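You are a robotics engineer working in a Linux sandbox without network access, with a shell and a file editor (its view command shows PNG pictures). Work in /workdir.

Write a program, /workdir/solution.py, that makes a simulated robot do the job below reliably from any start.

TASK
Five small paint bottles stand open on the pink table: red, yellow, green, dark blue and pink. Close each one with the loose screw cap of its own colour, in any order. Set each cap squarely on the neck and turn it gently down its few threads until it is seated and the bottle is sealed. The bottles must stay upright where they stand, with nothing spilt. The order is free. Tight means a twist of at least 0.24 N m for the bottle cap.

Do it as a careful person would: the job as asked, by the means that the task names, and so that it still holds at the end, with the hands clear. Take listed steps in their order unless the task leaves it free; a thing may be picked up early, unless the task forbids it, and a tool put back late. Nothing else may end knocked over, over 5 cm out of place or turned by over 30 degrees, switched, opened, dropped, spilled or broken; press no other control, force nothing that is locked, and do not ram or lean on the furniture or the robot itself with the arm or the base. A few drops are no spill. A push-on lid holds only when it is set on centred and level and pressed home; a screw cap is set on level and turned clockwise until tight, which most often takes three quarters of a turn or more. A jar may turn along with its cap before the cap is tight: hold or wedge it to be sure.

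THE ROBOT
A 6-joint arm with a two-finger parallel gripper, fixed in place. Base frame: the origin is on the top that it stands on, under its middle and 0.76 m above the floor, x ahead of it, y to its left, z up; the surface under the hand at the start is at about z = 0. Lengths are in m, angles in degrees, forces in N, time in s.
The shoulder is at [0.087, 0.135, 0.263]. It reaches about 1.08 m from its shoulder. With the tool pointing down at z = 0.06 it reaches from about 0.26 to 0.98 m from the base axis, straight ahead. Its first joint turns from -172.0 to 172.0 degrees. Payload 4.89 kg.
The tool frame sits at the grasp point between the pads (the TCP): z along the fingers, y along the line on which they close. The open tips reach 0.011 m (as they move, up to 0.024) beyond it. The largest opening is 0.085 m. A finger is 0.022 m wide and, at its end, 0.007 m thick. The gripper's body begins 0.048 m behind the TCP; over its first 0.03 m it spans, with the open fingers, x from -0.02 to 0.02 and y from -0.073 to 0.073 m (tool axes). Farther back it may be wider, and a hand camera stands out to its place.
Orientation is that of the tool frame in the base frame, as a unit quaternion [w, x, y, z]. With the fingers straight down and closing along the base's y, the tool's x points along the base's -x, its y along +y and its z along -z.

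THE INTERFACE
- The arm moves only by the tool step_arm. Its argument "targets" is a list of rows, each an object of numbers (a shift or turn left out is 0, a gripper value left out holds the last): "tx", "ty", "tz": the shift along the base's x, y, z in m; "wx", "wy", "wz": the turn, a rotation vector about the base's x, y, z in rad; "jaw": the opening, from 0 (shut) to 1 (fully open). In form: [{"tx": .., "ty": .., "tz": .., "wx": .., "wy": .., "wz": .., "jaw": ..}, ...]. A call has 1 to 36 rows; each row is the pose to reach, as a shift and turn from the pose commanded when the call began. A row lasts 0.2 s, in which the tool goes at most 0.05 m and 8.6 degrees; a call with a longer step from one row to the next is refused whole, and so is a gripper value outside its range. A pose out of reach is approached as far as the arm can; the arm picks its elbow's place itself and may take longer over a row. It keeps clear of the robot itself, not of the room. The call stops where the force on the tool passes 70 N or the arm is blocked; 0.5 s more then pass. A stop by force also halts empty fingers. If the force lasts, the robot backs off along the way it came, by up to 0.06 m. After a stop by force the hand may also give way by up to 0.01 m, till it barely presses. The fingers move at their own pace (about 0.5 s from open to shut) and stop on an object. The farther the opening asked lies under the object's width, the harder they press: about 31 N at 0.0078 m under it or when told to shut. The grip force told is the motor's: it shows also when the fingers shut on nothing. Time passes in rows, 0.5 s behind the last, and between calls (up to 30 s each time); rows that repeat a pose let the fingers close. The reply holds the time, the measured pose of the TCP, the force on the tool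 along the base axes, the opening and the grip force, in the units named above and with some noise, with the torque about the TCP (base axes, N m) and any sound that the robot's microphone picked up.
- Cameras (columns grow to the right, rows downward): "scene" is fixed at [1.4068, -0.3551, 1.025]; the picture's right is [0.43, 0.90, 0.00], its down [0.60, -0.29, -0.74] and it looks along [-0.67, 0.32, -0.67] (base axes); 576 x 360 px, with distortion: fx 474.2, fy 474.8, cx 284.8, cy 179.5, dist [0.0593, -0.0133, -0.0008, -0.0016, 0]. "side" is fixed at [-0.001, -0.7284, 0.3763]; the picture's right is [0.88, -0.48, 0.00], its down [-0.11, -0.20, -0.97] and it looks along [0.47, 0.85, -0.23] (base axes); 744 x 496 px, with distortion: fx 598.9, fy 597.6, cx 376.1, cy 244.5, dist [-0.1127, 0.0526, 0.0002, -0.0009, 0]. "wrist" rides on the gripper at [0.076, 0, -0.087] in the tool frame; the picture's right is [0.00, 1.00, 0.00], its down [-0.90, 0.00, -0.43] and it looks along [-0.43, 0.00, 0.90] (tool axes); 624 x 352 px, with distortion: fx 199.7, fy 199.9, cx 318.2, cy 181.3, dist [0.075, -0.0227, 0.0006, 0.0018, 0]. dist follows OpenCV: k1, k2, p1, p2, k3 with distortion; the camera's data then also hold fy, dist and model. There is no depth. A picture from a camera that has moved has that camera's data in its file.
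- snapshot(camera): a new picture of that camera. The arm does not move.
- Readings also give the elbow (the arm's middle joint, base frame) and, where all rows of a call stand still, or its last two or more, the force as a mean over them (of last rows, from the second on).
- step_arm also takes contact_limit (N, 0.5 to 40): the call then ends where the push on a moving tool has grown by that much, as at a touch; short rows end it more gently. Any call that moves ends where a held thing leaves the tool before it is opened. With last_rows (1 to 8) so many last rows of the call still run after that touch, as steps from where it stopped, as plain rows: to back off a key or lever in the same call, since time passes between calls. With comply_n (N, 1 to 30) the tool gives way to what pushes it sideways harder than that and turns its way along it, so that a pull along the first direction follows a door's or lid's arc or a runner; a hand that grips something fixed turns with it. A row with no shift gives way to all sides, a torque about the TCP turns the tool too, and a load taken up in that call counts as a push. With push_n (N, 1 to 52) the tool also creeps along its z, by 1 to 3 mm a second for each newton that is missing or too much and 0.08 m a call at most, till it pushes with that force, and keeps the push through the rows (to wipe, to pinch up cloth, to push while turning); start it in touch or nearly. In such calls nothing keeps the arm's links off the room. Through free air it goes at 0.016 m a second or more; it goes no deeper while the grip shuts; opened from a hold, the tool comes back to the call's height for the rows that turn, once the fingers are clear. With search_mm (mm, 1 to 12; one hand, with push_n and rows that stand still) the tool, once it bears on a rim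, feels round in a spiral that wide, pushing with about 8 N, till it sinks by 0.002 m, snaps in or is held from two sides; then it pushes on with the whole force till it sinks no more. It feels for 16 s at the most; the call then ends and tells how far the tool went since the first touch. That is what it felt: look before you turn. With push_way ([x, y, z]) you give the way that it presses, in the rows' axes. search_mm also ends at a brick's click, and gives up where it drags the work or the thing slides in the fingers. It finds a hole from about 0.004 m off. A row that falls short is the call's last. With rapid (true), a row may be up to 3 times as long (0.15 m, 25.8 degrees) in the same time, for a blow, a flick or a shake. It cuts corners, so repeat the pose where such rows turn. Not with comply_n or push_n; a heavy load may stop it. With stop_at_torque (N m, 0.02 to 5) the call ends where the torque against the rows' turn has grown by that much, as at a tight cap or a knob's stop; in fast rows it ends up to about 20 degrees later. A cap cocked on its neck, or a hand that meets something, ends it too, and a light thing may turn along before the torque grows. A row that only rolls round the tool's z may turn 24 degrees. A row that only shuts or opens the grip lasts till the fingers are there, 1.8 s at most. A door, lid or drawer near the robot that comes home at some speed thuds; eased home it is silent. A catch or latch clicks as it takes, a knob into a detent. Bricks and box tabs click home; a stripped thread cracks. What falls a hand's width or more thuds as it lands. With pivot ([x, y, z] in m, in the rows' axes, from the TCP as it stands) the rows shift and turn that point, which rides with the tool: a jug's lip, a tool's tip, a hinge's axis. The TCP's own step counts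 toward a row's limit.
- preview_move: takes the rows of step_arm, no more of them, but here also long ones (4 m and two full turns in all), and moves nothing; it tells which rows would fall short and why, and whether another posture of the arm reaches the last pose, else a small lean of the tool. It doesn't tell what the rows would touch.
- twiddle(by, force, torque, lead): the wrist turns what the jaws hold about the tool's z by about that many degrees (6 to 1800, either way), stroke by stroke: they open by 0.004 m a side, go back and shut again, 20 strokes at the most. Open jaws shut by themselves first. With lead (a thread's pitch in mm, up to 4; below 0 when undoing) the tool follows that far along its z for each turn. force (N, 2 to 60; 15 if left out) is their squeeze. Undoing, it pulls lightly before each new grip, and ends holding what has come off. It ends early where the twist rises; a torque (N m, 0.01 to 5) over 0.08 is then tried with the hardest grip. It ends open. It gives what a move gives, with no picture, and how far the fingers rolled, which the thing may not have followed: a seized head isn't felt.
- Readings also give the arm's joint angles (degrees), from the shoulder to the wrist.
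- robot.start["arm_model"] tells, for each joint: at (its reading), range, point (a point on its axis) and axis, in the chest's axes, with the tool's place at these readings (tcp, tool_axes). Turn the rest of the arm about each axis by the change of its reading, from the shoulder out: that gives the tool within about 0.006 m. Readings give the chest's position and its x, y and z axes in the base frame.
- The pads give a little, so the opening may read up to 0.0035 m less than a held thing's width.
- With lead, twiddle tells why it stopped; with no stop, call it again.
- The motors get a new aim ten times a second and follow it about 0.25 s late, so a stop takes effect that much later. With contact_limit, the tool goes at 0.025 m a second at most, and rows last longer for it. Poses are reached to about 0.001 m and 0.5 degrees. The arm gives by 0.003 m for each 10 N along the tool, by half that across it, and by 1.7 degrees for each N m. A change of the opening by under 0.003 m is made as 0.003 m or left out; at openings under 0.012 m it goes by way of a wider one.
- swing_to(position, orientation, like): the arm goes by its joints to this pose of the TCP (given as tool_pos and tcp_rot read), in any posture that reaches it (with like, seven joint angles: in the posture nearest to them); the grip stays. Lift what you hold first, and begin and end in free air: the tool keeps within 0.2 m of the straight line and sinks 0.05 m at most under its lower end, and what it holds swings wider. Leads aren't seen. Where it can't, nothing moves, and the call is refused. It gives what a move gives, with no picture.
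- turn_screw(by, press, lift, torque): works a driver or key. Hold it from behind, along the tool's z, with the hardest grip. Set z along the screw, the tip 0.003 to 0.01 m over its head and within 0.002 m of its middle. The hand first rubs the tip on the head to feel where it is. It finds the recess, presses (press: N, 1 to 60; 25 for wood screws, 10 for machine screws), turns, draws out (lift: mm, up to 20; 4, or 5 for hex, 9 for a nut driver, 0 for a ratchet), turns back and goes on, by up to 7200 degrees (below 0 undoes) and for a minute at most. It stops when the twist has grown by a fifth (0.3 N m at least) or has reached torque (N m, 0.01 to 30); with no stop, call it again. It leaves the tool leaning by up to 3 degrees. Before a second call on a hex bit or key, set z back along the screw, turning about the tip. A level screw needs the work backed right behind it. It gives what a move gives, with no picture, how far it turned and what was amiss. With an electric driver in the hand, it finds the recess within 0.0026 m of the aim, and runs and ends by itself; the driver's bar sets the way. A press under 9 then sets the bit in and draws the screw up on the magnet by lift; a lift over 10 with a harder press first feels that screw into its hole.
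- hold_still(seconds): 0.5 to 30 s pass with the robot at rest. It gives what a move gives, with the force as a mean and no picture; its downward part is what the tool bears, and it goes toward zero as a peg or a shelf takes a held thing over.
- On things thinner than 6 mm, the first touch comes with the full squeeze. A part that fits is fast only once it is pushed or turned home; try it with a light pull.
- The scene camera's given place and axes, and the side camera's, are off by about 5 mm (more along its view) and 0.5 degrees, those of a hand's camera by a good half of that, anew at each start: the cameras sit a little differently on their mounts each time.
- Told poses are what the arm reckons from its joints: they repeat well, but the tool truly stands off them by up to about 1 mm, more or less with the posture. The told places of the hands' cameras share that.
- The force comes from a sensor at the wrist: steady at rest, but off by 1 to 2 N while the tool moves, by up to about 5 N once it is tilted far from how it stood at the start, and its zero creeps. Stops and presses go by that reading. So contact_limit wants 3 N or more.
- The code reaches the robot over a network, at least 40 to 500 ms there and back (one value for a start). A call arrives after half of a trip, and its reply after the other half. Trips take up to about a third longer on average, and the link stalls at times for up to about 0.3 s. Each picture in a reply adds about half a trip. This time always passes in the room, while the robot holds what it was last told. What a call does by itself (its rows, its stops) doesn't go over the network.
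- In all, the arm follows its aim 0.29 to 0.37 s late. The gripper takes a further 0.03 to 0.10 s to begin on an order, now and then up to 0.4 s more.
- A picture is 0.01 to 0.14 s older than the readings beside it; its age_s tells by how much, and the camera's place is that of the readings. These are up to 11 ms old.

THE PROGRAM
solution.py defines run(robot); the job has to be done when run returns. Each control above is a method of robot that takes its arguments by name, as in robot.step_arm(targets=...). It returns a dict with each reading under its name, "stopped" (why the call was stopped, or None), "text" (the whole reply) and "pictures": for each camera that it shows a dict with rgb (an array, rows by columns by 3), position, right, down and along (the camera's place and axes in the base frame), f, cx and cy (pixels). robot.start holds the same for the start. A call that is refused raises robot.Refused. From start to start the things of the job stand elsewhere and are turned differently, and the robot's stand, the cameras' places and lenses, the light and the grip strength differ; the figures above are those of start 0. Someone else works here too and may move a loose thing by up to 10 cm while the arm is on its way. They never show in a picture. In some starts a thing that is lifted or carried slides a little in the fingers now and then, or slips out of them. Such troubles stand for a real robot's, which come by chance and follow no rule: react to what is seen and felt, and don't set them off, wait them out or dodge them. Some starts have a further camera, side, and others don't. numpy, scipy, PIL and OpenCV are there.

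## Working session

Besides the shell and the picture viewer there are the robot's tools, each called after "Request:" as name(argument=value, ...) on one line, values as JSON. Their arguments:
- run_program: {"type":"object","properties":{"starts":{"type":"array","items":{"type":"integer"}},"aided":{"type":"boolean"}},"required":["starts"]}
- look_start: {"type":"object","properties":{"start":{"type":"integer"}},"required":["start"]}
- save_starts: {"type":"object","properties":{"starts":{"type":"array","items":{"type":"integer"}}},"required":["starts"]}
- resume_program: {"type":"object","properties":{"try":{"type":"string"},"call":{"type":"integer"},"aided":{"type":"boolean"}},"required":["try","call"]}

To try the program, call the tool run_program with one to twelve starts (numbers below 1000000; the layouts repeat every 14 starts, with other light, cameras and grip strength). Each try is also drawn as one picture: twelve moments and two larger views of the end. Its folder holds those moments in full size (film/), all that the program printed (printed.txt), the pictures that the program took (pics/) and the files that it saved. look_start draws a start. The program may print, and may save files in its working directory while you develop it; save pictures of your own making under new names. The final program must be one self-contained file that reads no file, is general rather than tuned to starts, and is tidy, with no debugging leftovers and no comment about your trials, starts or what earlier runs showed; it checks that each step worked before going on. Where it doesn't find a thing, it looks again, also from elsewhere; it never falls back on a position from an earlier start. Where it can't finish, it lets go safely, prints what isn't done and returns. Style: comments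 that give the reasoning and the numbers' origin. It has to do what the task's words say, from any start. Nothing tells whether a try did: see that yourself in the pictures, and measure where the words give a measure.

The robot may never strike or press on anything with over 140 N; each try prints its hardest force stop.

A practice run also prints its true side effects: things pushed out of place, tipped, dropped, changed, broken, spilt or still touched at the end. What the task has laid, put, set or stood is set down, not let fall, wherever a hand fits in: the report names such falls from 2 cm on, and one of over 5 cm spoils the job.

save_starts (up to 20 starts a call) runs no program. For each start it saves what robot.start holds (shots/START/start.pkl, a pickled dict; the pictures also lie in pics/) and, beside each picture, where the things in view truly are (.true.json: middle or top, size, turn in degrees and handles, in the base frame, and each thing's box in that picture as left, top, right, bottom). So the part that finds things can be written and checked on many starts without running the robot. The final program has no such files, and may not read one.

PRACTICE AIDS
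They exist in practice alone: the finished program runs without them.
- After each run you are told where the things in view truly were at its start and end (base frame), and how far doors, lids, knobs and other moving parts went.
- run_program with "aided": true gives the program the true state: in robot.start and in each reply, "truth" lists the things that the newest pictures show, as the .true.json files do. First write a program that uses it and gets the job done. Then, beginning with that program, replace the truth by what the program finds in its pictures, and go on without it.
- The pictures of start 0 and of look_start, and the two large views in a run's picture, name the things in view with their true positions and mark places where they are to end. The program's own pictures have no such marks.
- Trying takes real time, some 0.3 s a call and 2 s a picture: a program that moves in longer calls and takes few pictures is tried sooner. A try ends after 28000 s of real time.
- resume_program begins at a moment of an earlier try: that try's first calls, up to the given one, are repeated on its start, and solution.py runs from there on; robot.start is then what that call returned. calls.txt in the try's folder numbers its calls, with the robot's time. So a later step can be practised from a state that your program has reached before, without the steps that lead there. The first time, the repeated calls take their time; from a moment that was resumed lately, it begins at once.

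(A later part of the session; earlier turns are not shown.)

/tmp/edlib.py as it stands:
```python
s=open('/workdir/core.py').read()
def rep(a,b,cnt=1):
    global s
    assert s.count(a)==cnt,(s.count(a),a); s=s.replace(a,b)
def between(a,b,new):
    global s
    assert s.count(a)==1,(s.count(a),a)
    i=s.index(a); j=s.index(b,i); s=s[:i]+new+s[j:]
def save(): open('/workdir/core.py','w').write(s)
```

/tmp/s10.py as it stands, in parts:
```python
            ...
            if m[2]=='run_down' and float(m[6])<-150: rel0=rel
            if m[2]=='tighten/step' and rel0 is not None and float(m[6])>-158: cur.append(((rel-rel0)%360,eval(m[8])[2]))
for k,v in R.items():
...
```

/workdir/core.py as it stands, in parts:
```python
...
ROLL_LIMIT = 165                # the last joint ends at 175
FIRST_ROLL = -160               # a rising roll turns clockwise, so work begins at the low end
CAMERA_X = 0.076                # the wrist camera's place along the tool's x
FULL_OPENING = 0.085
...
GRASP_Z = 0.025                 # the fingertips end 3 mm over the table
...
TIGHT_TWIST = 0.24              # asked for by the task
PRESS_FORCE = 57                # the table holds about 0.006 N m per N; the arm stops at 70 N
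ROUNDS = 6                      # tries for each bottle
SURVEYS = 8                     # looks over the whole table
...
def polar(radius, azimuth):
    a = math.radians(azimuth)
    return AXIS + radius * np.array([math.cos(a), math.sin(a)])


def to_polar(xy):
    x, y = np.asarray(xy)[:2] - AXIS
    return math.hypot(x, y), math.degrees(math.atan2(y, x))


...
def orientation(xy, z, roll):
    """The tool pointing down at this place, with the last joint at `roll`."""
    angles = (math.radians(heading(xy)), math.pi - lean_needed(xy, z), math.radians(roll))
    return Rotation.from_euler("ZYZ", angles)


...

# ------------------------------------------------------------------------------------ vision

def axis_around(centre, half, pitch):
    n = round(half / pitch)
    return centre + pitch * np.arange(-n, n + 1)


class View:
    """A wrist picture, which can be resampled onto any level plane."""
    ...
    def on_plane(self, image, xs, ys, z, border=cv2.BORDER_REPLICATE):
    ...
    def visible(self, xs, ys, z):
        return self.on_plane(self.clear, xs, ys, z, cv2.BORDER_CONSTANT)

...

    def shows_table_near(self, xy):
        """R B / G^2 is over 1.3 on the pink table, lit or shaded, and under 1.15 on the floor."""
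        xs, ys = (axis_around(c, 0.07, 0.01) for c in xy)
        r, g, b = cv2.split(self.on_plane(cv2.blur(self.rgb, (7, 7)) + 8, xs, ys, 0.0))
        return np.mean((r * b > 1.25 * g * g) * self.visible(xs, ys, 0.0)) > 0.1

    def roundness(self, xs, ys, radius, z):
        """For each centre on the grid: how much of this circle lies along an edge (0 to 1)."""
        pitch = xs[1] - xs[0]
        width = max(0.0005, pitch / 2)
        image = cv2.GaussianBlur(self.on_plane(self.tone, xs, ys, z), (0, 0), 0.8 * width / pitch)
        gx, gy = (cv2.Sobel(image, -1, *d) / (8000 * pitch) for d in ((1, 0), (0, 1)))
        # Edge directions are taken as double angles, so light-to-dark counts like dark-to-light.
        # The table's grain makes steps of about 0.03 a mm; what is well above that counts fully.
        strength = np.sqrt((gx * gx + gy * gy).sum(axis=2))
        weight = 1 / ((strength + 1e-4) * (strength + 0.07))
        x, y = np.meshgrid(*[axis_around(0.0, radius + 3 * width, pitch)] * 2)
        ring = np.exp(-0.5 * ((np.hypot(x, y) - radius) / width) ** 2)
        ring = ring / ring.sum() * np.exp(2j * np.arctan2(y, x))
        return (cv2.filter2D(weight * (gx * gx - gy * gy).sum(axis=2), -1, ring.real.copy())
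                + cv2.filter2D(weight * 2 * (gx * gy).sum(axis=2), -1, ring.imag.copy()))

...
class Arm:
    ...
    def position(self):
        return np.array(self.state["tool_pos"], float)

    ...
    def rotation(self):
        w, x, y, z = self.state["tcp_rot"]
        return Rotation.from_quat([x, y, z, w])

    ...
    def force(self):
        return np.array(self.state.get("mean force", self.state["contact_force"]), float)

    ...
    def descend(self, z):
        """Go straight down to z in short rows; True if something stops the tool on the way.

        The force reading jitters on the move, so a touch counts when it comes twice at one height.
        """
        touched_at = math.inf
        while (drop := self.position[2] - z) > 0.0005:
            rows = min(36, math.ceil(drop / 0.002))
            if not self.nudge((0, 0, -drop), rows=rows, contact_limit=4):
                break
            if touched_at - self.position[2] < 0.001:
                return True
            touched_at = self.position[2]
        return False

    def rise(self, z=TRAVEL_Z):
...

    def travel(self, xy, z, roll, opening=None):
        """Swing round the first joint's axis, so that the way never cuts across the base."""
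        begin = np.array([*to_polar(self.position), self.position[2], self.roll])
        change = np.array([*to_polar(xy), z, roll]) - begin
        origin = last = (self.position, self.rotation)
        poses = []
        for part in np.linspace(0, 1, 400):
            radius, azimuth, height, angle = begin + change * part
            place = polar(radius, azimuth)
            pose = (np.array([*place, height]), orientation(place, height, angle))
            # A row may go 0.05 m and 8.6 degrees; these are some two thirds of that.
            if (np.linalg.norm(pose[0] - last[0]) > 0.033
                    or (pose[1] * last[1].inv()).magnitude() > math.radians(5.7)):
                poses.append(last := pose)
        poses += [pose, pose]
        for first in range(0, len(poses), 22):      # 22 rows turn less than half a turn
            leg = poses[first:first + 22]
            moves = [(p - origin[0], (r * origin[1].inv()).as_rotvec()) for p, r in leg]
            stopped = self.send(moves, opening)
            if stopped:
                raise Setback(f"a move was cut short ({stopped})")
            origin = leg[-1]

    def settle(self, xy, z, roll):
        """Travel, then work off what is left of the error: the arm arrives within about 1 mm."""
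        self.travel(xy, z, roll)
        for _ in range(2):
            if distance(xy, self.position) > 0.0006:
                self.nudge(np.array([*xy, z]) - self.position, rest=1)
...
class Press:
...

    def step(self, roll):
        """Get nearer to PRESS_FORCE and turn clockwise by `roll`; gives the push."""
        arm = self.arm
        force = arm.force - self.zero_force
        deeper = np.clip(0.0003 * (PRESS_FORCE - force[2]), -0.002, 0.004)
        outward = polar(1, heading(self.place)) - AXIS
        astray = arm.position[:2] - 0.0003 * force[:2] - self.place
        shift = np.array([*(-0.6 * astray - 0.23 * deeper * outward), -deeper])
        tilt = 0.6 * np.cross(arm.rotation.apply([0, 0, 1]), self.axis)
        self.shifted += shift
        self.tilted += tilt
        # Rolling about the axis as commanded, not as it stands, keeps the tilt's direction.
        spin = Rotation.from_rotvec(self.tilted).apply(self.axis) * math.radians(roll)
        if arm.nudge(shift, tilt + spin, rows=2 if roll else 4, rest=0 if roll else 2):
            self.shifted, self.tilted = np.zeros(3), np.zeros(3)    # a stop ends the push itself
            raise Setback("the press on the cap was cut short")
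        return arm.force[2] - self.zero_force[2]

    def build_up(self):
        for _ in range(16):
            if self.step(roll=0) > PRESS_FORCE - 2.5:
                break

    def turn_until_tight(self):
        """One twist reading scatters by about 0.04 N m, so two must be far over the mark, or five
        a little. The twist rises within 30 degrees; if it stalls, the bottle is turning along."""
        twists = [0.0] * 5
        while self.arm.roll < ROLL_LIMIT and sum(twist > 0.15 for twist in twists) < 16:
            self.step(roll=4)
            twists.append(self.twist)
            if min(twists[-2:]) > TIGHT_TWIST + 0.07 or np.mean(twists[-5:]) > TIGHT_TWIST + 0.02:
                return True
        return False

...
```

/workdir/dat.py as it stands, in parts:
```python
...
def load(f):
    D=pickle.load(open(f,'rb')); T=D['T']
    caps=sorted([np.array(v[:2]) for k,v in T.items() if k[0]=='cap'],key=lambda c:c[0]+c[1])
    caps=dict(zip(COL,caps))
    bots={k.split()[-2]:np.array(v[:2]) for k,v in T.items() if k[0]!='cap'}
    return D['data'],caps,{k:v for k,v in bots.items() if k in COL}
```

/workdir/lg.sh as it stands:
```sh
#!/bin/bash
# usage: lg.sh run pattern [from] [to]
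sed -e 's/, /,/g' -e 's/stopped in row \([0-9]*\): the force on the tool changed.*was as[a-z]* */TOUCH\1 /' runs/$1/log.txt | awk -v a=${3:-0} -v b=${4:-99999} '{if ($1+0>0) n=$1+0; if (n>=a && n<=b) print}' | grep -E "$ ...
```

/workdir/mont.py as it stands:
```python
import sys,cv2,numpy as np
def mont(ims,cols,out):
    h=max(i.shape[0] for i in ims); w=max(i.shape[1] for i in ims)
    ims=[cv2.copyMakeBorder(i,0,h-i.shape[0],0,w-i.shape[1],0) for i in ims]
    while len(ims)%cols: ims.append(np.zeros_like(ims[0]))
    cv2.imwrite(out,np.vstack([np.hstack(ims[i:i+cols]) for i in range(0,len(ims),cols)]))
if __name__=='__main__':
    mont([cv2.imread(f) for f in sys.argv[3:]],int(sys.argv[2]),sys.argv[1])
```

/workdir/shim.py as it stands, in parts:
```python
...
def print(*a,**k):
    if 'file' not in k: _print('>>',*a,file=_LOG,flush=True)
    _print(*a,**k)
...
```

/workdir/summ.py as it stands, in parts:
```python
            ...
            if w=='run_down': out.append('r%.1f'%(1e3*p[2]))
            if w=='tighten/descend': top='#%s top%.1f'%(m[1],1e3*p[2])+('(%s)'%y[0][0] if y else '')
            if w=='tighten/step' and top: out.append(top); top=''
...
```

```bash
cd /workdir && W=200 ./lg.sh 024_start76 'tighten|>>|below' 168 232 | sed -e 's/tighten\///' -e 's/ w 0.0 .*//' | cut -c1-150
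```

```text
168 travel t 290.8 d[-27.9 -70.1 0.3] [0.1497,-0.3512,0.16] lean -0.1 0.2 roll -160.0 F [1.1,0.0,-0.7] T [-0.01,0.14,0.0]
169 settle/travel t 291.9 d[0.1 -0.6 -14.4] [0.1502,-0.3514,0.1459] lean 0.2 -0.4 roll -160.2 F [0.3,-0.3,0.5] T [0.02,0.03,0.0]
170 tighten t 293.2 d[0.0 0.0 0.0] [0.1502,-0.3514,0.1459] lean 0.2 -0.4 roll -160.2 F [0.44,-0.23,0.23] T [0.01,0.06,0.0]
171 tighten t 294.6 d[0.0 0.0 0.0] [0.1503,-0.3514,0.1459] lean 0.2 -0.4 roll -160.2 F [0.45,-0.25,0.22] T [0.0,0.05,0.01]
172 tighten t 296.0 d[0.0 0.0 0.0] [0.1502,-0.3514,0.1459] lean 0.2 -0.4 roll -160.2 F [0.46,-0.23,0.21] T [0.03,0.07,0.0]
173 descend t 297.9 d[0.0 0.0 -14.3] [0.1503,-0.3514,0.1376] lean 0.2 -0.4 roll -160.2 F [0.5,-0.1,0.6] T [0.0,0.05,-0.01]
174 descend t 299.1 d[0.0 0.0 -6.0] [0.1503,-0.3514,0.1377] lean 0.2 -0.4 roll -160.2 F [0.7,-0.3,0.3] T [0.03,0.08,-0.01]
175 step t 301.0 d[0.1 0.9 -4.0] [0.1496,-0.3515,0.1374] lean 0.2 -0.5 roll -160.3 F [1.94,0.49,10.61] T [0.04,0.09,-0.02]
176 step t 302.9 d[0.7 1.1 -4.0] [0.1504,-0.3513,0.1371] lean 0.2 -0.7 roll -160.2 F [0.68,0.34,19.34] T [0.07,0.06,-0.01]
177 step t 304.9 d[0.0 1.0 -4.0] [0.1501,-0.3514,0.1368] lean 0.4 -0.4 roll -160.4 F [0.99,0.51,29.85] T [-0.11,0.06,0.0]
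178 step t 306.8 d[0.3 1.0 -4.0] [0.1503,-0.3513,0.1367] lean 0.0 -0.5 roll -160.0 F [1.06,1.24,40.65] T [-0.04,0.07,-0.01]
179 step t 308.7 d[0.2 1.1 -4.0] [0.1505,-0.351,0.1366] lean 0.1 -0.8 roll -160.0 F [0.71,1.54,51.31] T [-0.1,-0.01,0.0]
180 step t 310.6 d[-0.1 0.5 -1.8] [0.1503,-0.3513,0.1368] lean 0.2 -0.8 roll -160.2 F [0.74,1.49,56.88] T [-0.04,0.08,-0.01]
181 step t 311.8 d[-0.0 0.3 -0.1] [0.1501,-0.3512,0.1368] lean 0.2 -0.4 roll -155.9 F [1.1,-0.6,56.5] T [-0.1,0.1,0.03]
182 step t 312.9 d[0.2 -0.1 -0.2] [0.1506,-0.3512,0.1367] lean 0.1 -0.6 roll -151.9 F [0.2,0.2,57.4] T [-0.12,0.02,0.03]
183 step t 314.0 d[-0.3 -0.1 0.1] [0.1502,-0.3517,0.1367] lean 0.6 -0.6 roll -148.5 F [1.1,1.3,58.1] T [-0.09,0.01,0.04]
184 step t 315.2 d[0.1 0.4 0.3] [0.1504,-0.3513,0.1367] lean 0.3 -0.4 roll -144.0 F [0.1,-0.6,57.0] T [-0.21,0.03,0.02]
185 step t 316.3 d[-0.2 -0.1 -0.1] [0.1504,-0.3514,0.1366] lean 0.4 -0.3 roll -140.3 F [-0.4,-0.6,56.3] T [-0.2,-0.03,0.05]
186 step t 317.4 d[-0.3 -0.0 -0.3] [0.1503,-0.3517,0.1366] lean 0.2 -0.3 roll -136.1 F [1.7,0.6,56.8] T [-0.18,0.03,0.13]
187 step t 318.5 d[0.2 0.4 -0.1] [0.1503,-0.351,0.1366] lean 0.1 -0.7 roll -132.3 F [2.9,-0.9,56.8] T [-0.13,0.04,0.12]
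188 step t 319.7 d[0.4 -0.3 -0.1] [0.1506,-0.3513,0.1365] lean 0.3 -0.5 roll -128.2 F [1.9,-0.3,57.7] T [-0.19,0.21,0.18]
189 step t 320.8 d[0.0 -0.1 0.1] [0.1507,-0.3514,0.1365] lean 0.2 -0.2 roll -124.6 F [0.0,-0.1,56.8] T [-0.31,0.08,0.18]
190 step t 321.9 d[-0.4 0.1 -0.1] [0.1504,-0.3515,0.1365] lean 0.3 -0.3 roll -120.5 F [2.1,-0.5,56.7] T [-0.09,0.11,0.26]
191 step t 323.1 d[0.2 0.0 -0.2] [0.1507,-0.3515,0.1365] lean 0.2 -0.2 roll -116.3 F [0.9,-0.6,56.7] T [-0.2,0.24,0.25]
192 step t 324.2 d[-0.2 0.0 -0.2] [0.15,-0.3516,0.1365] lean 0.4 -0.4 roll -112.7 F [2.4,-0.3,56.8] T [-0.19,0.26,0.23]
193 step t 325.3 d[0.5 0.1 -0.1] [0.1503,-0.3514,0.1365] lean 0.2 -0.4 roll -108.5 F [0.1,-1.1,56.9] T [-0.11,0.14,0.23]
194 step t 326.5 d[-0.1 -0.1 -0.1] [0.1499,-0.3515,0.1364] lean 0.4 -0.4 roll -104.7 F [0.8,0.0,59.2] T [-0.22,0.23,0.29]
195 step t 327.6 d[0.2 -0.0 0.6] [0.1504,-0.3513,0.1365] lean 0.0 -0.3 roll -100.3 F [-0.1,-0.9,56.8] T [-0.09,0.18,0.22]
196 step t 328.7 d[-0.2 -0.2 -0.1] [0.15,-0.3516,0.1365] lean 0.1 -0.2 roll -96.5 F [1.1,0.6,55.9] T [-0.15,0.24,0.25]
197 step t 329.9 d[0.2 0.4 -0.4] [0.1504,-0.3511,0.1365] lean -0.0 -0.6 roll -92.4 F [0.7,0.3,56.6] T [-0.18,0.27,0.23]
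198 step t 331.0 d[-0.1 -0.0 -0.2] [0.1503,-0.3513,0.1364] lean 0.3 -0.4 roll -88.7 F [-0.6,0.0,59.2] T [-0.13,0.32,0.22]
199 step t 332.1 d[-0.3 -0.2 0.6] [0.1496,-0.3513,0.1364] lean 0.2 -0.3 roll -84.8 F [0.8,0.0,56.5] T [-0.02,0.2,0.25]
200 step t 333.2 d[0.4 0.0 -0.2] [0.1505,-0.3509,0.1365] lean 0.2 -0.3 roll -80.3 F [-1.5,-0.9,56.8] T [0.02,0.33,0.27]
201 step t 334.4 d[-0.5 -0.4 -0.1] [0.1498,-0.3513,0.1363] lean 0.2 -0.6 roll -76.5 F [-0.1,0.2,56.9] T [-0.12,0.22,0.24]
202 step t 335.5 d[0.1 0.0 -0.1] [0.1499,-0.3514,0.1362] lean 0.1 -0.5 roll -72.6 F [-0.4,0.4,59.2] T [-0.18,0.17,0.26]
203 step t 336.6 d[0.0 -0.0 0.6] [0.1497,-0.3515,0.1363] lean 0.4 -0.1 roll -68.7 F [-0.7,-0.3,57.2] T [-0.1,0.15,0.23]
204 release t 339.2 d[-1.2 -5.6 22.2] [0.1498,-0.3521,0.1375] lean 0.3 -0.2 roll -68.1 F [0.4,0.9,-0.3] T [-0.14,0.05,-0.01]
>> Setback at the dark blue bottle: the cap did not get tight.
   below bottle red [ 0.4606 -0.1904] 0.45
   below cap red [ 0.4794 -0.2702] 0.69
   below bottle red [ 0.4603 -0.1907] 0.43
   below bottle yellow [ 0.3829 -0.1441] 0.46
   below cap red [ 0.4792 -0.2701] 0.68
   below bottle red [ 0.4606 -0.1906] 0.43
```

```bash
cd /workdir && W=200 ./lg.sh 024_start76 'tighten|>>|below' 500 570 | sed -e 's/tighten\///' -e 's/ w 0.0 .*//' -e 's/ t [0-9.]* d\[[^]]*\]//' | cut -c1-130; cat /tmp/s10.py
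```

```text
500 settle/travel [0.1479,-0.3499,0.1458] lean -0.1 0.2 roll -159.8 F [-0.2,0.6,0.5] T [-0.07,-0.04,-0.03]
501 tighten [0.148,-0.3498,0.1458] lean -0.1 0.2 roll -159.8 F [0.03,0.53,0.46] T [-0.07,-0.04,-0.02]
502 tighten [0.1479,-0.3498,0.1458] lean -0.1 0.2 roll -159.8 F [0.0,0.58,0.45] T [-0.08,-0.04,-0.02]
503 tighten [0.148,-0.3498,0.1458] lean -0.1 0.2 roll -159.8 F [-0.03,0.54,0.48] T [-0.07,0.0,-0.02]
504 descend [0.1477,-0.35,0.1374] lean -0.1 0.2 roll -159.8 F [0.1,1.6,1.7] T [-0.22,-0.01,-0.02]
505 descend [0.1477,-0.3502,0.1373] lean -0.1 0.2 roll -159.8 F [-0.3,1.0,1.9] T [-0.1,-0.08,-0.03]
506 step [0.1479,-0.3496,0.137] lean -0.3 -0.0 roll -159.7 F [-0.4,0.27,11.59] T [-0.08,-0.02,-0.02]
507 step [0.1484,-0.3495,0.1369] lean -0.2 -0.3 roll -159.7 F [-0.91,0.4,20.21] T [-0.11,-0.03,-0.03]
508 step [0.1482,-0.35,0.1367] lean -0.1 0.1 roll -159.8 F [-0.14,0.77,30.1] T [-0.02,0.01,-0.04]
509 step [0.1479,-0.3497,0.1366] lean -0.1 -0.1 roll -159.9 F [0.22,0.46,41.74] T [-0.04,0.0,-0.04]
510 step [0.1475,-0.35,0.1363] lean 0.1 -0.1 roll -160.0 F [0.77,1.49,52.9] T [0.02,-0.04,-0.03]
511 step [0.1478,-0.3496,0.1363] lean -0.1 -0.3 roll -159.9 F [-0.45,0.39,54.88] T [-0.01,-0.09,-0.03]
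512 step [0.1479,-0.3499,0.1362] lean -0.4 0.2 roll -159.6 F [-0.37,-0.19,57.25] T [0.04,-0.02,-0.02]
513 step [0.1482,-0.3499,0.1364] lean -0.2 0.1 roll -156.4 F [-0.6,0.9,57.6] T [0.01,-0.05,0.24]
514 step [0.1481,-0.3496,0.1364] lean -0.1 0.1 roll -152.4 F [-0.7,0.1,57.8] T [-0.18,-0.08,0.21]
515 step [0.1479,-0.3501,0.1364] lean -0.1 0.2 roll -148.4 F [0.2,1.2,57.7] T [-0.1,-0.04,0.25]
516 step [0.1481,-0.3496,0.1364] lean -0.1 -0.0 roll -144.6 F [-0.8,-0.4,57.6] T [-0.13,-0.1,0.19]
517 step [0.1479,-0.3503,0.1364] lean -0.1 0.3 roll -140.3 F [0.3,1.2,58.0] T [-0.13,-0.03,0.24]
518 step [0.1479,-0.35,0.1365] lean -0.2 0.3 roll -136.1 F [-0.2,-0.2,57.6] T [-0.06,-0.02,0.22]
519 step [0.1478,-0.35,0.1364] lean -0.0 0.1 roll -132.6 F [0.3,-0.1,58.3] T [-0.02,0.03,0.21]
520 step [0.148,-0.35,0.1364] lean -0.3 0.2 roll -128.4 F [-0.2,0.2,57.3] T [-0.01,0.03,0.23]
521 step [0.1481,-0.3498,0.1365] lean -0.3 0.3 roll -124.2 F [-0.7,-0.6,56.8] T [0.0,-0.05,0.26]
522 step [0.1479,-0.35,0.1364] lean -0.0 0.1 roll -120.5 F [0.8,0.9,57.8] T [-0.09,0.08,0.23]
523 step [0.1483,-0.3497,0.1364] lean -0.3 0.2 roll -116.3 F [-0.4,-0.8,57.7] T [0.01,0.02,0.21]
524 step [0.1479,-0.3503,0.1365] lean 0.1 0.4 roll -112.6 F [0.5,1.0,57.5] T [-0.04,0.04,0.22]
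525 step [0.1479,-0.3497,0.1364] lean -0.1 -0.0 roll -108.5 F [-0.4,-0.5,57.6] T [-0.01,-0.07,0.25]
526 step [0.1482,-0.3496,0.1364] lean -0.1 0.2 roll -104.3 F [-0.5,-0.2,57.2] T [-0.08,0.03,0.21]
527 step [0.1479,-0.3503,0.1364] lean -0.0 0.3 roll -100.5 F [0.2,1.4,58.1] T [-0.07,-0.05,0.26]
528 step [0.1479,-0.35,0.1364] lean 0.0 0.2 roll -96.5 F [-0.2,0.4,57.4] T [-0.04,-0.02,0.22]
529 release [0.1483,-0.3503,0.1373] lean -0.1 0.3 roll -95.7 F [-0.8,0.1,0.9] T [-0.03,-0.08,-0.04]
>> Setback at the dark blue bottle: the cap did not get tight.
   below closed bottle dark blue [ 0.1446 -0.3501] 0.40
533 grip [0.1783,-0.2796,0.1597] lean -0.1 -0.1 roll -159.8 F [-1.02,-0.01,-0.14] T [0.01,-0.16,-0.03]
534 travel [0.1459,-0.3489,0.1597] lean -0.1 0.1 roll -160.2 F [0.0,1.2,0.1] T [-0.18,-0.02,-0.04]
535 settle/travel [0.1466,-0.3495,0.1458] lean -0.1 0.1 roll -160.0 F [-0.6,-0.1,0.3] T [0.01,-0.11,-0.03]
536 tighten [0.1466,-0.3494,0.1458] lean -0.1 0.1 roll -160.0 F [-0.62,-0.23,0.16] T [0.02,-0.12,-0.04]
537 tighten [0.1466,-0.3494,0.1458] lean -0.1 0.1 roll -160.0 F [-0.62,-0.24,0.14] T [0.01,-0.13,-0.03]
538 tighten [0.1466,-0.3494,0.1458] lean -0.1 0.1 roll -160.0 F [-0.63,-0.24,0.13] T [0.02,-0.1,-0.04]
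539 descend [0.1475,-0.3495,0.1375] lean -0.1 0.1 roll -159.9 F [0.6,1.1,1.0] T [-0.14,0.07,-0.03]
540 descend [0.1475,-0.3496,0.1375] lean -0.1 0.1 roll -159.9 F [0.8,1.0,1.2] T [-0.12,0.11,-0.04]
541 step [0.1474,-0.3491,0.1371] lean -0.1 -0.3 roll -159.7 F [1.09,0.1,11.63] T [-0.09,0.02,0.02]
542 step [0.1469,-0.3488,0.1369] lean 0.0 -0.3 roll -159.7 F [0.74,-0.55,18.92] T [-0.01,0.09,-0.02]
543 step [0.147,-0.3493,0.1368] lean 0.0 -0.3 roll -159.7 F [0.74,1.04,30.21] T [0.08,0.03,-0.03]
544 step [0.1465,-0.349,0.1366] lean -0.1 -0.1 roll -159.6 F [1.99,0.31,40.59] T [0.02,0.09,-0.03]
545 step [0.147,-0.3493,0.1365] lean -0.2 -0.1 roll -159.5 F [-0.05,1.19,51.67] T [0.05,-0.04,-0.02]
546 step [0.1468,-0.349,0.1364] lean 0.2 -0.3 roll -159.7 F [0.5,0.74,56.97] T [0.0,-0.04,-0.04]
547 step [0.1469,-0.3491,0.1364] lean -0.1 -0.3 roll -156.5 F [-0.4,1.4,57.9] T [-0.09,-0.13,0.25]
548 step [0.1471,-0.3497,0.1362] lean -0.1 0.1 roll -152.3 F [0.9,1.7,58.8] T [-0.18,0.03,0.24]
549 step [0.147,-0.3496,0.1363] lean -0.3 0.3 roll -148.2 F [0.2,0.1,54.4] T [-0.14,0.02,0.2]
550 step [0.1469,-0.3489,0.1365] lean 0.0 -0.4 roll -144.4 F [0.0,-0.2,57.9] T [-0.22,0.02,0.21]
551 step [0.1466,-0.3493,0.1366] lean -0.1 0.3 roll -140.3 F [-0.5,-0.4,57.3] T [-0.2,0.01,0.19]
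552 step [0.1466,-0.3493,0.1366] lean -0.1 0.1 roll -136.4 F [0.8,0.1,55.3] T [-0.09,0.04,0.2]
553 step [0.1467,-0.3492,0.1365] lean -0.1 0.2 roll -132.5 F [-1.2,0.6,58.0] T [-0.1,-0.09,0.2]
554 step [0.147,-0.349,0.1364] lean -0.2 -0.1 roll -128.3 F [-1.1,0.2,58.3] T [0.04,-0.16,0.2]
555 step [0.1467,-0.3488,0.1365] lean -0.0 0.1 roll -124.5 F [-0.1,-0.7,54.7] T [-0.1,0.04,0.18]
556 step [0.1466,-0.3492,0.1364] lean 0.0 0.0 roll -120.3 F [0.1,0.8,57.6] T [-0.08,-0.07,0.24]
557 step [0.1468,-0.3492,0.1365] lean -0.0 0.1 roll -116.3 F [-0.4,0.3,57.5] T [-0.11,-0.04,0.22]
558 step [0.1467,-0.3495,0.1364] lean -0.1 -0.0 roll -112.4 F [0.4,0.8,57.3] T [-0.04,-0.02,0.21]
559 step [0.1468,-0.349,0.1364] lean -0.1 0.2 roll -108.3 F [0.5,-0.5,56.9] T [-0.09,0.1,0.2]
560 step [0.1471,-0.3496,0.1364] lean -0.3 0.4 roll -103.9 F [-0.3,0.7,57.9] T [-0.05,0.01,0.22]
561 step [0.1469,-0.3492,0.1364] lean -0.1 0.1 roll -100.3 F [-0.8,-0.5,56.8] T [-0.02,-0.08,0.2]
562 step [0.1466,-0.3498,0.1361] lean -0.1 0.3 roll -96.4 F [0.4,1.7,57.7] T [-0.14,-0.09,0.31]
563 release [0.1473,-0.3495,0.1372] lean -0.1 0.1 roll -95.8 F [-0.6,0.4,0.9] T [-0.08,-0.09,-0.03]
   below closed bottle dark blue [ 0.1428 -0.3493] 0.40
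>> The dark blue bottle is closed and tight.
import re,glob,sys,numpy as np,collections
R=collections.defaultdict(list)
for f in sorted(glob.glob('/workdir/runs/%s*/log.txt'%sys.argv[1])):
    rel0=None; cur=[]
    for l in open(f):
        if l.startswith('>>'):
            if 'tight' in l and rel0 is not None: R[l.split()[2]]+=cur
            cur=[]; rel0=None
        m=re.match(r'(\d+) (\S*) t (\S+) d\[(.*?)\] (\[.*?\]).*roll (\S+) F (\[.*?\]) T (\[.*?\]) w (\S+) (\S+)(.*)',l)
        if not m: continue
        b=re.findall(r'bot (\[.*?\]) (-?\d+)/(\d+)',l); c=re.findall(r'cap (\[.*?\]) (-?\d+)/(\d+)',l)
        if b and c:
            rel=int(b[0][1])-int(c[0][1])
            if m[2]=='run_down' and float(m[6])<-150: rel0=rel
            if m[2]=='tighten/step' and rel0 is not None and float(m[6])>-158: cur.append(((rel-rel0)%360,eval(m[8])[2]))
for k,v in R.items():
    v=np.array(v); print(k,' '.join('%d:%.2f'%(a+2,v[(v[:,0]>=a)&(v[:,0]<a+4),1].mean()) for a in range(216,274,4) if ((v[:,0]>=a)&(v[:,0]<a+4)).any()))
```

```bash
cd /workdir && cat > /tmp/s11.py <<'E'
import re,glob,sys,numpy as np
rows=[]
for run in sys.argv[1:]:
  for f in sorted(glob.glob('/workdir/runs/%s*/log.txt'%run)):
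    cur=[];z=[];p=None
    for l in open(f):
        if l.startswith('>>'):
            if cur:
                t=np.array(cur)-np.mean(z[-3:]); k=np.where(t>0.15)[0]
                n=len(t)-k[0] if len(k) else 0
                rows.append((f.split('/')[-2],n,t,p,l[3:].strip()))
            cur=[];z=[]
        m=re.match(r'(\d+) (\S*) t (\S+) d\[(.*?)\] (\[.*?\]).*roll (\S+) F (\[.*?\]) T (\[.*?\]) w (\S+) (\S+)(.*)',l)
        if not m: continue
        if m[2]=='tighten': z.append(eval(m[8])[2])
        if m[2]=='tighten/step' and float(m[6])>-158: cur.append(eval(m[8])[2]); p=eval(m[5])[:2]
print(len(rows),np.bincount([r[1] for r in rows]))
for r in rows:
    if r[1]>=8: print(r[0],'L',int(r[0].split('start')[1])%14,r[3],' '.join('%.0f'%(100*x) for x in r[2][-r[1]:]),r[4][:40])
E
python3 /tmp/s11.py 014 015 016 017 018 020 021 024
```

```text
162 [ 1  0  0  0  2 18 44 59 21  7  3  2  2  0  0  0  3]
015_start41 L 13 [0.3526, -0.2863] 19 19 25 25 20 24 27 27 32 31 The red bottle is closed and tight.
015_start41 L 13 [0.848, 0.1848] 18 20 22 21 26 31 30 28 The green bottle is closed and tight.
015_start41 L 13 [0.9736, 0.1406] 17 16 21 21 23 24 28 26 29 The pink bottle is closed and tight.
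018_start55 L 13 [0.9738, 0.1394] 16 19 21 25 27 27 30 32 The pink bottle is closed and tight.
018_start56 L 0 [0.5188, -0.0299] 16 21 21 26 20 25 30 34 The red bottle is closed and tight.
018_start56 L 0 [0.6197, -0.0136] 19 19 23 24 24 33 27 32 The yellow bottle is closed and tight.
018_start56 L 0 [0.6702, -0.1665] 16 18 21 23 18 28 25 29 30 30 The green bottle is closed and tight.
018_start56 L 0 [0.8708, 0.157] 17 18 23 24 30 26 26 28 The pink bottle is closed and tight.
018_start58 L 2 [0.5963, -0.3019] 16 17 24 24 23 29 28 33 The yellow bottle is closed and tight.
018_start60 L 4 [0.3489, -0.1387] 18 19 24 26 22 32 25 25 32 The red bottle is closed and tight.
018_start60 L 4 [0.5479, -0.2167] 15 19 22 23 22 25 26 36 The green bottle is closed and tight.
018_start61 L 5 [0.2699, -0.2782] 15 17 22 23 26 25 33 37 The red bottle is closed and tight.
018_start61 L 5 [0.5996, -0.0488] 17 22 22 26 23 28 26 33 The yellow bottle is closed and tight.
018_start62 L 6 [0.461, -0.1914] 16 19 22 23 24 26 29 28 The red bottle is closed and tight.
018_start66 L 10 [0.3496, -0.2475] 16 19 21 24 25 25 32 34 The yellow bottle is closed and tight.
020_start67 L 11 [0.7793, 0.1657] 15 17 21 20 25 23 29 29 30 The green bottle is closed and tight.
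020_start68 L 12 [0.5255, 0.2178] 16 20 21 19 18 25 22 25 28 26 26 32 The green bottle is closed and tight.
020_start68 L 12 [0.916, 0.2973] 19 22 26 25 28 19 27 29 30 The pink bottle is closed and tight.
020_start68 L 12 [0.4456, -0.2525] 17 18 23 21 24 26 29 33 The yellow bottle is closed and tight.
020_start69 L 13 [0.974, 0.1406] 16 18 23 25 23 28 27 35 The pink bottle is closed and tight.
020_start70 L 0 [0.5154, -0.0265] 16 18 20 23 25 28 30 36 The red bottle is closed and tight.
020_start70 L 0 [0.8679, 0.1572] 18 19 25 22 24 29 25 32 The pink bottle is closed and tight.
020_start71 L 1 [0.4933, -0.0885] 18 20 23 24 27 24 29 33 The yellow bottle is closed and tight.
020_start71 L 1 [0.9335, 0.1828] 19 24 26 24 19 28 28 33 The pink bottle is closed and tight.
020_start72 L 2 [0.4718, -0.1974] 16 20 21 22 21 27 29 31 The red bottle is closed and tight.
020_start72 L 2 [0.5996, -0.3045] 17 20 22 21 23 26 30 26 31 The yellow bottle is closed and tight.
020_start73 L 3 [0.532, -0.0763] 18 17 19 27 22 20 24 22 32 31 28 The yellow bottle is closed and tight.
020_start76 L 6 [0.4603, -0.187] 15 15 22 22 23 24 33 30 The red bottle is closed and tight.
020_start76 L 6 [0.3818, -0.1409] 15 16 21 21 26 21 27 27 29 The yellow bottle is closed and tight.
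020_start76 L 6 [0.7361, 0.0041] 18 20 18 24 19 22 20 23 29 33 26 The green bottle is closed and tight.
020_start77 L 7 [0.6561, 0.0509] 17 21 22 22 23 27 32 30 The yellow bottle is closed and tight.
024_start68 L 12 [0.2915, -0.3662] 18 23 21 31 25 22 30 31 The dark blue bottle is closed and tight
024_start68 L 12 [0.5172, -0.1205] 16 21 22 21 23 26 29 23 28 34 The red bottle is closed and tight.
024_start68 L 12 [0.4455, -0.2479] 19 20 24 25 24 27 26 28 33 The yellow bottle is closed and tight.
024_start68 L 12 [0.5257, 0.2183] 16 23 22 26 25 24 25 22 22 27 33 32 The green bottle is closed and tight.
024_start76 L 6 [0.1497, -0.3515] 18 18 26 25 23 23 29 22 25 23 22 25 27 24 26 23 Setback at the dark blue bottle: the cap
024_start76 L 6 [0.1479, -0.35] 26 23 27 21 26 24 23 25 28 25 23 24 27 23 28 24 Setback at the dark blue bottle: the cap
024_start76 L 6 [0.1466, -0.3498] 29 28 24 25 23 24 24 24 22 28 26 25 24 26 24 35 The dark blue bottle is closed and tight
```

```bash
cd /workdir && cat /tmp/v4.py; ls runs | grep -E '^0(18|20)' | tr '\n' ' '; python3 /tmp/v4.py 020_start67 020_start69 020_start70 020_start76 2>&1 | tail -5
```

```text
import sys,pickle,numpy as np,cv2,glob
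sys.path.insert(0,'/workdir')
from core import *
from mont import mont
ims=[]
for run in sys.argv[1:]:
    P=pickle.load(open('/workdir/runs/%s/pics.pkl'%run,'rb')); V=[]
    for p in P:
        if 'survey' not in p['where']: break
        V.append(View(p['pic']))
    xs=np.arange(-0.15,1.15,0.0025); ys=np.arange(-0.7,0.6,0.0025)
    best=np.full((len(ys),len(xs)),9.0); im=np.zeros((len(ys),len(xs),3),np.float32)
    for v in V:
        d=np.hypot(*np.meshgrid(xs-v.eye[0],ys-v.eye[1])); d[v.visible(xs,ys,0)<0.99]=9; d[d>0.3]=9
        m=d<best; im[m]=v.on_plane(cv2.blur(v.rgb,(3,3)),xs,ys,0.0)[m]; best=np.minimum(best,d)
    r,g,b=cv2.split(im+8); bare=r*b>1.25*g*g
    a=np.clip(im,0,255).astype(np.uint8)[::-1,:,::-1].copy()
    for rr in (0.4,0.6,0.8): cv2.circle(a,(int((0.06+0.15)/0.0025),int(0.6/0.0025)),int(rr/0.0025),(255,255,255),1)
    ims+=[a,cv2.cvtColor((bare*255).astype(np.uint8)[::-1],cv2.COLOR_GRAY2BGR)]
mont(ims[::2]+ims[1::2],len(ims)//2,'/tmp/m.png')
018_start55 018_start56 018_start57 018_start58 018_start59 018_start60 018_start61 018_start62 018_start63 018_start64 018_start65 018_start66 020_start67 020_start68 020_start69 020_start70 020_start71 020_start72 020_start73 020_start74 020_start75 020_start76 020_start77 020_start78 
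```

View /tmp/m.png

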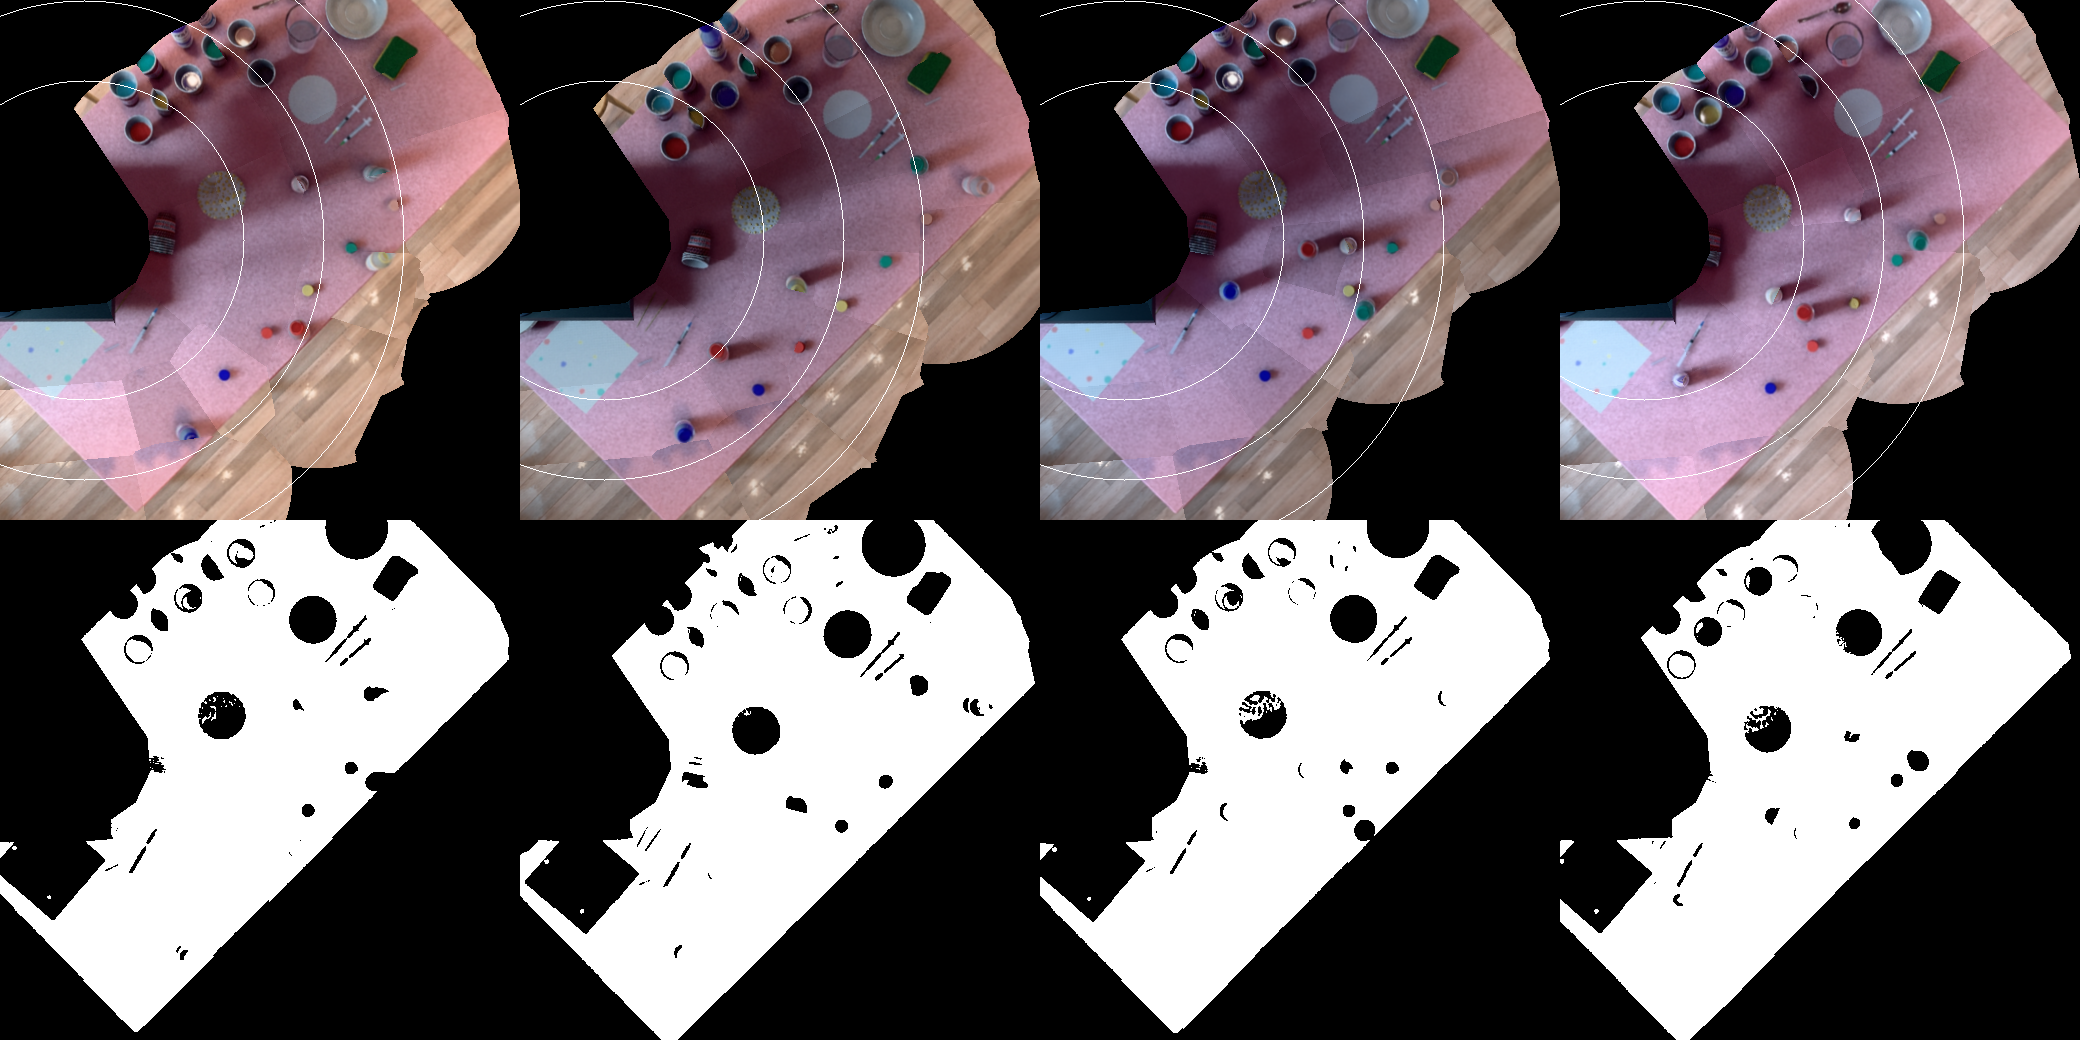

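```bash
cd /workdir && cp core.py core_024.py && cat > /tmp/ed.py <<'E'
exec(open('/tmp/edlib.py').read())
# harder press where the twist stalls
rep('''PRESS_FORCE = 57                # the table holds about 0.006 N m per N; the arm stops at 70 N
''','''PRESS_FORCE = 57                # the table holds 0.004 to 0.006 N m per N
HARDEST_PRESS = 64              # it swings by 3 N while the tool turns, and the arm stops at 70
''')
rep('''    def step(self, roll):
        """Get nearer to PRESS_FORCE and turn clockwise by `roll`; gives the push."""''','''    def step(self, push, roll):
        """Get nearer to this push and turn clockwise by `roll`; gives the push reached."""''')
rep('0.0003 * (PRESS_FORCE - force[2])','0.0003 * (push - force[2])')
rep('self.step(roll=0)','self.step(PRESS_FORCE, roll=0)')
between('''        """One twist reading scatters''','''                return True
        return False

    def release''','''        """One twist reading scatters by about 0.03 N m, so two must be far over the mark, or five
        a little. The twist rises within 9 steps; if it stalls, the bottle is turning along and
        has to be pressed harder."""
        twists = [0.0] * 5
        while self.arm.roll < ROLL_LIMIT and (loaded := sum(t > 0.15 for t in twists)) < 24:
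            self.step(PRESS_FORCE if loaded < 9 else HARDEST_PRESS, roll=4)
            twists.append(self.twist)
            if min(twists[-2:]) > TIGHT_TWIST + 0.07 or np.mean(twists[-5:]) > TIGHT_TWIST + 0.03:
''')
# paths
between('''    def travel(self, xy, z, roll, opening=None):''','''        poses += [pose, pose]''','''    def travel(self, xy, z, roll, opening=None):
        """Swing round the first joint's axis, so that the way never cuts across the base."""
        def pose(radius, azimuth, height, angle):
            place = polar(radius, azimuth)
            return np.array([*place, height]), orientation(place, height, angle)

        begin = (*to_polar(self.position), self.position[2], self.roll)
        self.follow([pose(*at) for at in np.linspace(begin, (*to_polar(xy), z, roll), 400)],
                    opening)

    def tilt(self, upright, pivot, begin, end):
        """Tilt about the tool's y, from one angle off `upright` to another; a rising angle lifts
        the camera. The pivot, given in the tool frame, stays where it is."""
        centre = self.position + self.rotation.apply(pivot)
        rotations = (upright * Rotation.from_euler("y", angle, degrees=True)
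                     for angle in np.linspace(begin, end, 90))
        self.follow([(centre - rotation.apply(pivot), rotation) for rotation in rotations])

    def follow(self, path, opening=None):
        """Go along a close-spaced list of (position, rotation)."""
        origin = last = (self.position, self.rotation)
        poses = []
        for pose in path:
            # A row may go 0.05 m and 8.6 degrees; these are some two thirds of that.
            if (np.linalg.norm(pose[0] - last[0]) > 0.033
                    or (pose[1] * last[1].inv()).magnitude() > math.radians(5.7)):
                poses.append(last := pose)
''')
rep("poses += [pose, pose]","poses += [path[-1]] * 2")
save()
E
python3 /tmp/ed.py && sed -n '/def travel/,/def look(self)/p' core.py; python3 - <<'E'
import pickle,numpy as np
L=pickle.load(open('/workdir/layouts.pkl','rb')); print(type(L), (list(L.items())[0] if isinstance(L,dict) else L[0]))
E
```

```text
    def travel(self, xy, z, roll, opening=None):
        """Swing round the first joint's axis, so that the way never cuts across the base."""
        def pose(radius, azimuth, height, angle):
            place = polar(radius, azimuth)
            return np.array([*place, height]), orientation(place, height, angle)

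        begin = (*to_polar(self.position), self.position[2], self.roll)
        self.follow([pose(*at) for at in np.linspace(begin, (*to_polar(xy), z, roll), 400)],
                    opening)

    def tilt(self, upright, pivot, begin, end):
        """Tilt about the tool's y, from one angle off `upright` to another; a rising angle lifts
        the camera. The pivot, given in the tool frame, stays where it is."""
        centre = self.position + self.rotation.apply(pivot)
        rotations = (upright * Rotation.from_euler("y", angle, degrees=True)
                     for angle in np.linspace(begin, end, 90))
        self.follow([(centre - rotation.apply(pivot), rotation) for rotation in rotations])

    def follow(self, path, opening=None):
        """Go along a close-spaced list of (position, rotation)."""
        origin = last = (self.position, self.rotation)
        poses = []
        for pose in path:
            # A row may go 0.05 m and 8.6 degrees; these are some two thirds of that.
            if (np.linalg.norm(pose[0] - last[0]) > 0.033
                    or (pose[1] * last[1].inv()).magnitude() > math.radians(5.7)):
                poses.append(last := pose)
        poses += [path[-1]] * 2
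        for first in range(0, len(poses), 22):      # 22 rows turn less than half a turn
            leg = poses[first:first + 22]
            moves = [(p - origin[0], (r * origin[1].inv()).as_rotvec()) for p, r in leg]
            stopped = self.send(moves, opening)
            if stopped:
                raise Setback(f"a move was cut short ({stopped})")
            origin = leg[-1]

    def settle(self, xy, z, roll):
        """Travel, then work off what is left of the error: the arm arrives within about 1 mm."""
        self.travel(xy, z, roll)
        for _ in range(2):
            if distance(xy, self.position) > 0.0006:
                self.nudge(np.array([*xy, z]) - self.position, rest=1)
        if distance(xy, self.position) > 0.002:
            raise Setback("the place is out of reach")

    def look(self):
<class 'dict'> (1, ({'blue': array([ 0.375, -0.375]), 'red': array([ 0.481, -0.269]), 'yellow': array([ 0.587, -0.163]), 'green': array([ 0.693, -0.057]), 'pink': array([0.799, 0.049])}, {'green': array([0.479, 0.008]), 'red': array([ 0.325, -0.199]), 'yellow': array([ 0.492, -0.089]), 'blue': array([ 0.246, -0.355]), 'pink': array([0.933, 0.18 ])}))
```

```bash
cd /workdir && cat > /tmp/ed.py <<'E'
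exec(open('/tmp/edlib.py').read())
between('''    def tilt(self, upright''','''    def follow(self''','''    def glide(self, position, rotation):
        """Go straight to this pose."""
        begin, turn = self.position, (rotation * self.rotation.inv()).as_rotvec()
        self.follow([(begin + part * (position - begin),
                      Rotation.from_rotvec((part - 1) * turn) * rotation)
                     for part in np.linspace(0, 1, 100)])

''')
between('''    def shows_table_near(self, xy):''','''    def roundness(self''','''    def table(self, xs, ys):
        """R B / G^2 is over 1.3 on the pink table, lit or shaded, and under 1.15 on the floor."""
        r, g, b = cv2.split(self.on_plane(cv2.blur(self.rgb, (7, 7)) + 8, xs, ys, 0.0))
        return r * b > 1.25 * g * g

    def shows_table_near(self, xy):
        xs, ys = (axis_around(c, 0.07, 0.01) for c in xy)
        return np.mean(self.table(xs, ys) * self.visible(xs, ys, 0.0)) > 0.1

    def clutter(self):
        """The places under the camera that are not bare table: off it, or at some thing's edge."""
        xs, ys = (axis_around(c, 0.15, 0.003) for c in self.eye[:2])
        image = self.on_plane(cv2.GaussianBlur(self.tone, (0, 0), 1.5), xs, ys, 0.0)
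        edge = cv2.morphologyEx(image, cv2.MORPH_GRADIENT, np.ones((3, 3))).max(axis=2) > 0.3
        seen = cv2.erode(self.visible(xs, ys, 0.0), np.ones((7, 7))) > 0.99
        return np.dstack(np.meshgrid(xs, ys))[seen & (edge | ~self.table(xs, ys))]

''')
rep('''# ------------------------------------------------------------------------------------ vision
''','''def room_to_tilt(xy, points):
    """1 or more if the hand passes these points as it tilts by 45 degrees to either side over xy.
    It is then lower than a bottle up to 0.2 m from there, over a width of 0.19 m."""
    p = orientation(xy, GRASP_Z, TILTING_ROLL).inv().apply(np.pad(points - xy, ((0, 0), (0, 1))))
    return float(np.abs(p[:, :2] / (0.2, 0.095)).max(axis=1).min())


# ------------------------------------------------------------------------------------ vision
''')
rep('''CAMERA_X =''','''TILTING_ROLL = -90              # a tilt about the tool's y is then made by the wrist alone
CAMERA_X =''')
save()
E
python3 /tmp/ed.py && cat > /tmp/v5.py <<'E'
import sys,pickle,numpy as np,cv2,glob,time
sys.path.insert(0,'/workdir')
from core import *
from mont import mont
L=pickle.load(open('/workdir/layouts.pkl','rb'))
ims=[]
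for run in sys.argv[1:]:
    P=pickle.load(open('/workdir/runs/%s/pics.pkl'%run,'rb')); V=[]
    for p in P:
        if 'survey' not in p['where']: break
        V.append(View(p['pic']))
    t=time.time()
    pts=np.vstack([v.clutter() for v in V])
    C=[polar(r,a) for r in np.arange(0.40,0.76,0.025) for a in range(-80,25,3)]
    R=[room_to_tilt(c,pts) for c in C]; c=C[int(np.argmax(R))]
    print(run,len(pts),'%.2f'%max(R),np.round(to_polar(c),2),'%.1fs'%(time.time()-t))
    a=np.full((300,300,3),255,np.uint8); px=lambda p:(int((p[0]+0.1)/0.004),int((0.55-p[1])/0.004))
    for p in pts: cv2.circle(a,px(p),0,(0,0,0))
    o=orientation(c,GRASP_Z,-90); cv2.polylines(a,[np.array([px(c+o.apply([x,y,0])[:2]) for x,y in((.2,.095),(.2,-.095),(-.2,-.095),(-.2,.095))])],True,(0,0,255))
    ims.append(a)
mont(ims,5,'/tmp/m.png')
E
python3 /tmp/v5.py $(for i in 67 68 69 70 71 72 73 74 75 76 77 78; do echo 020_start$i; done) 018_start65 018_start66
```

```text
020_start67 48408 0.94 [  0.4 -23. ] 0.8s
020_start68 42053 0.99 [  0.75 -38.  ] 0.8s
020_start69 53961 0.76 [ 0.55 10.  ] 0.9s
020_start70 42947 0.99 [  0.75 -38.  ] 0.7s
020_start71 40283 0.99 [  0.75 -38.  ] 0.8s
020_start72 59028 0.87 [  0.48 -65.  ] 1.1s
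020_start73 44709 0.99 [  0.75 -38.  ] 0.8s
020_start74 57132 0.71 [  0.43 -41.  ] 1.0s
020_start75 41779 0.99 [  0.75 -38.  ] 0.7s
020_start76 40348 0.98 [  0.75 -38.  ] 0.7s
020_start77 41340 0.98 [  0.75 -38.  ] 0.7s
020_start78 41199 0.99 [  0.75 -38.  ] 0.7s
018_start65 40049 0.99 [  0.75 -38.  ] 0.7s
018_start66 46042 0.99 [  0.75 -38.  ] 0.8s
```

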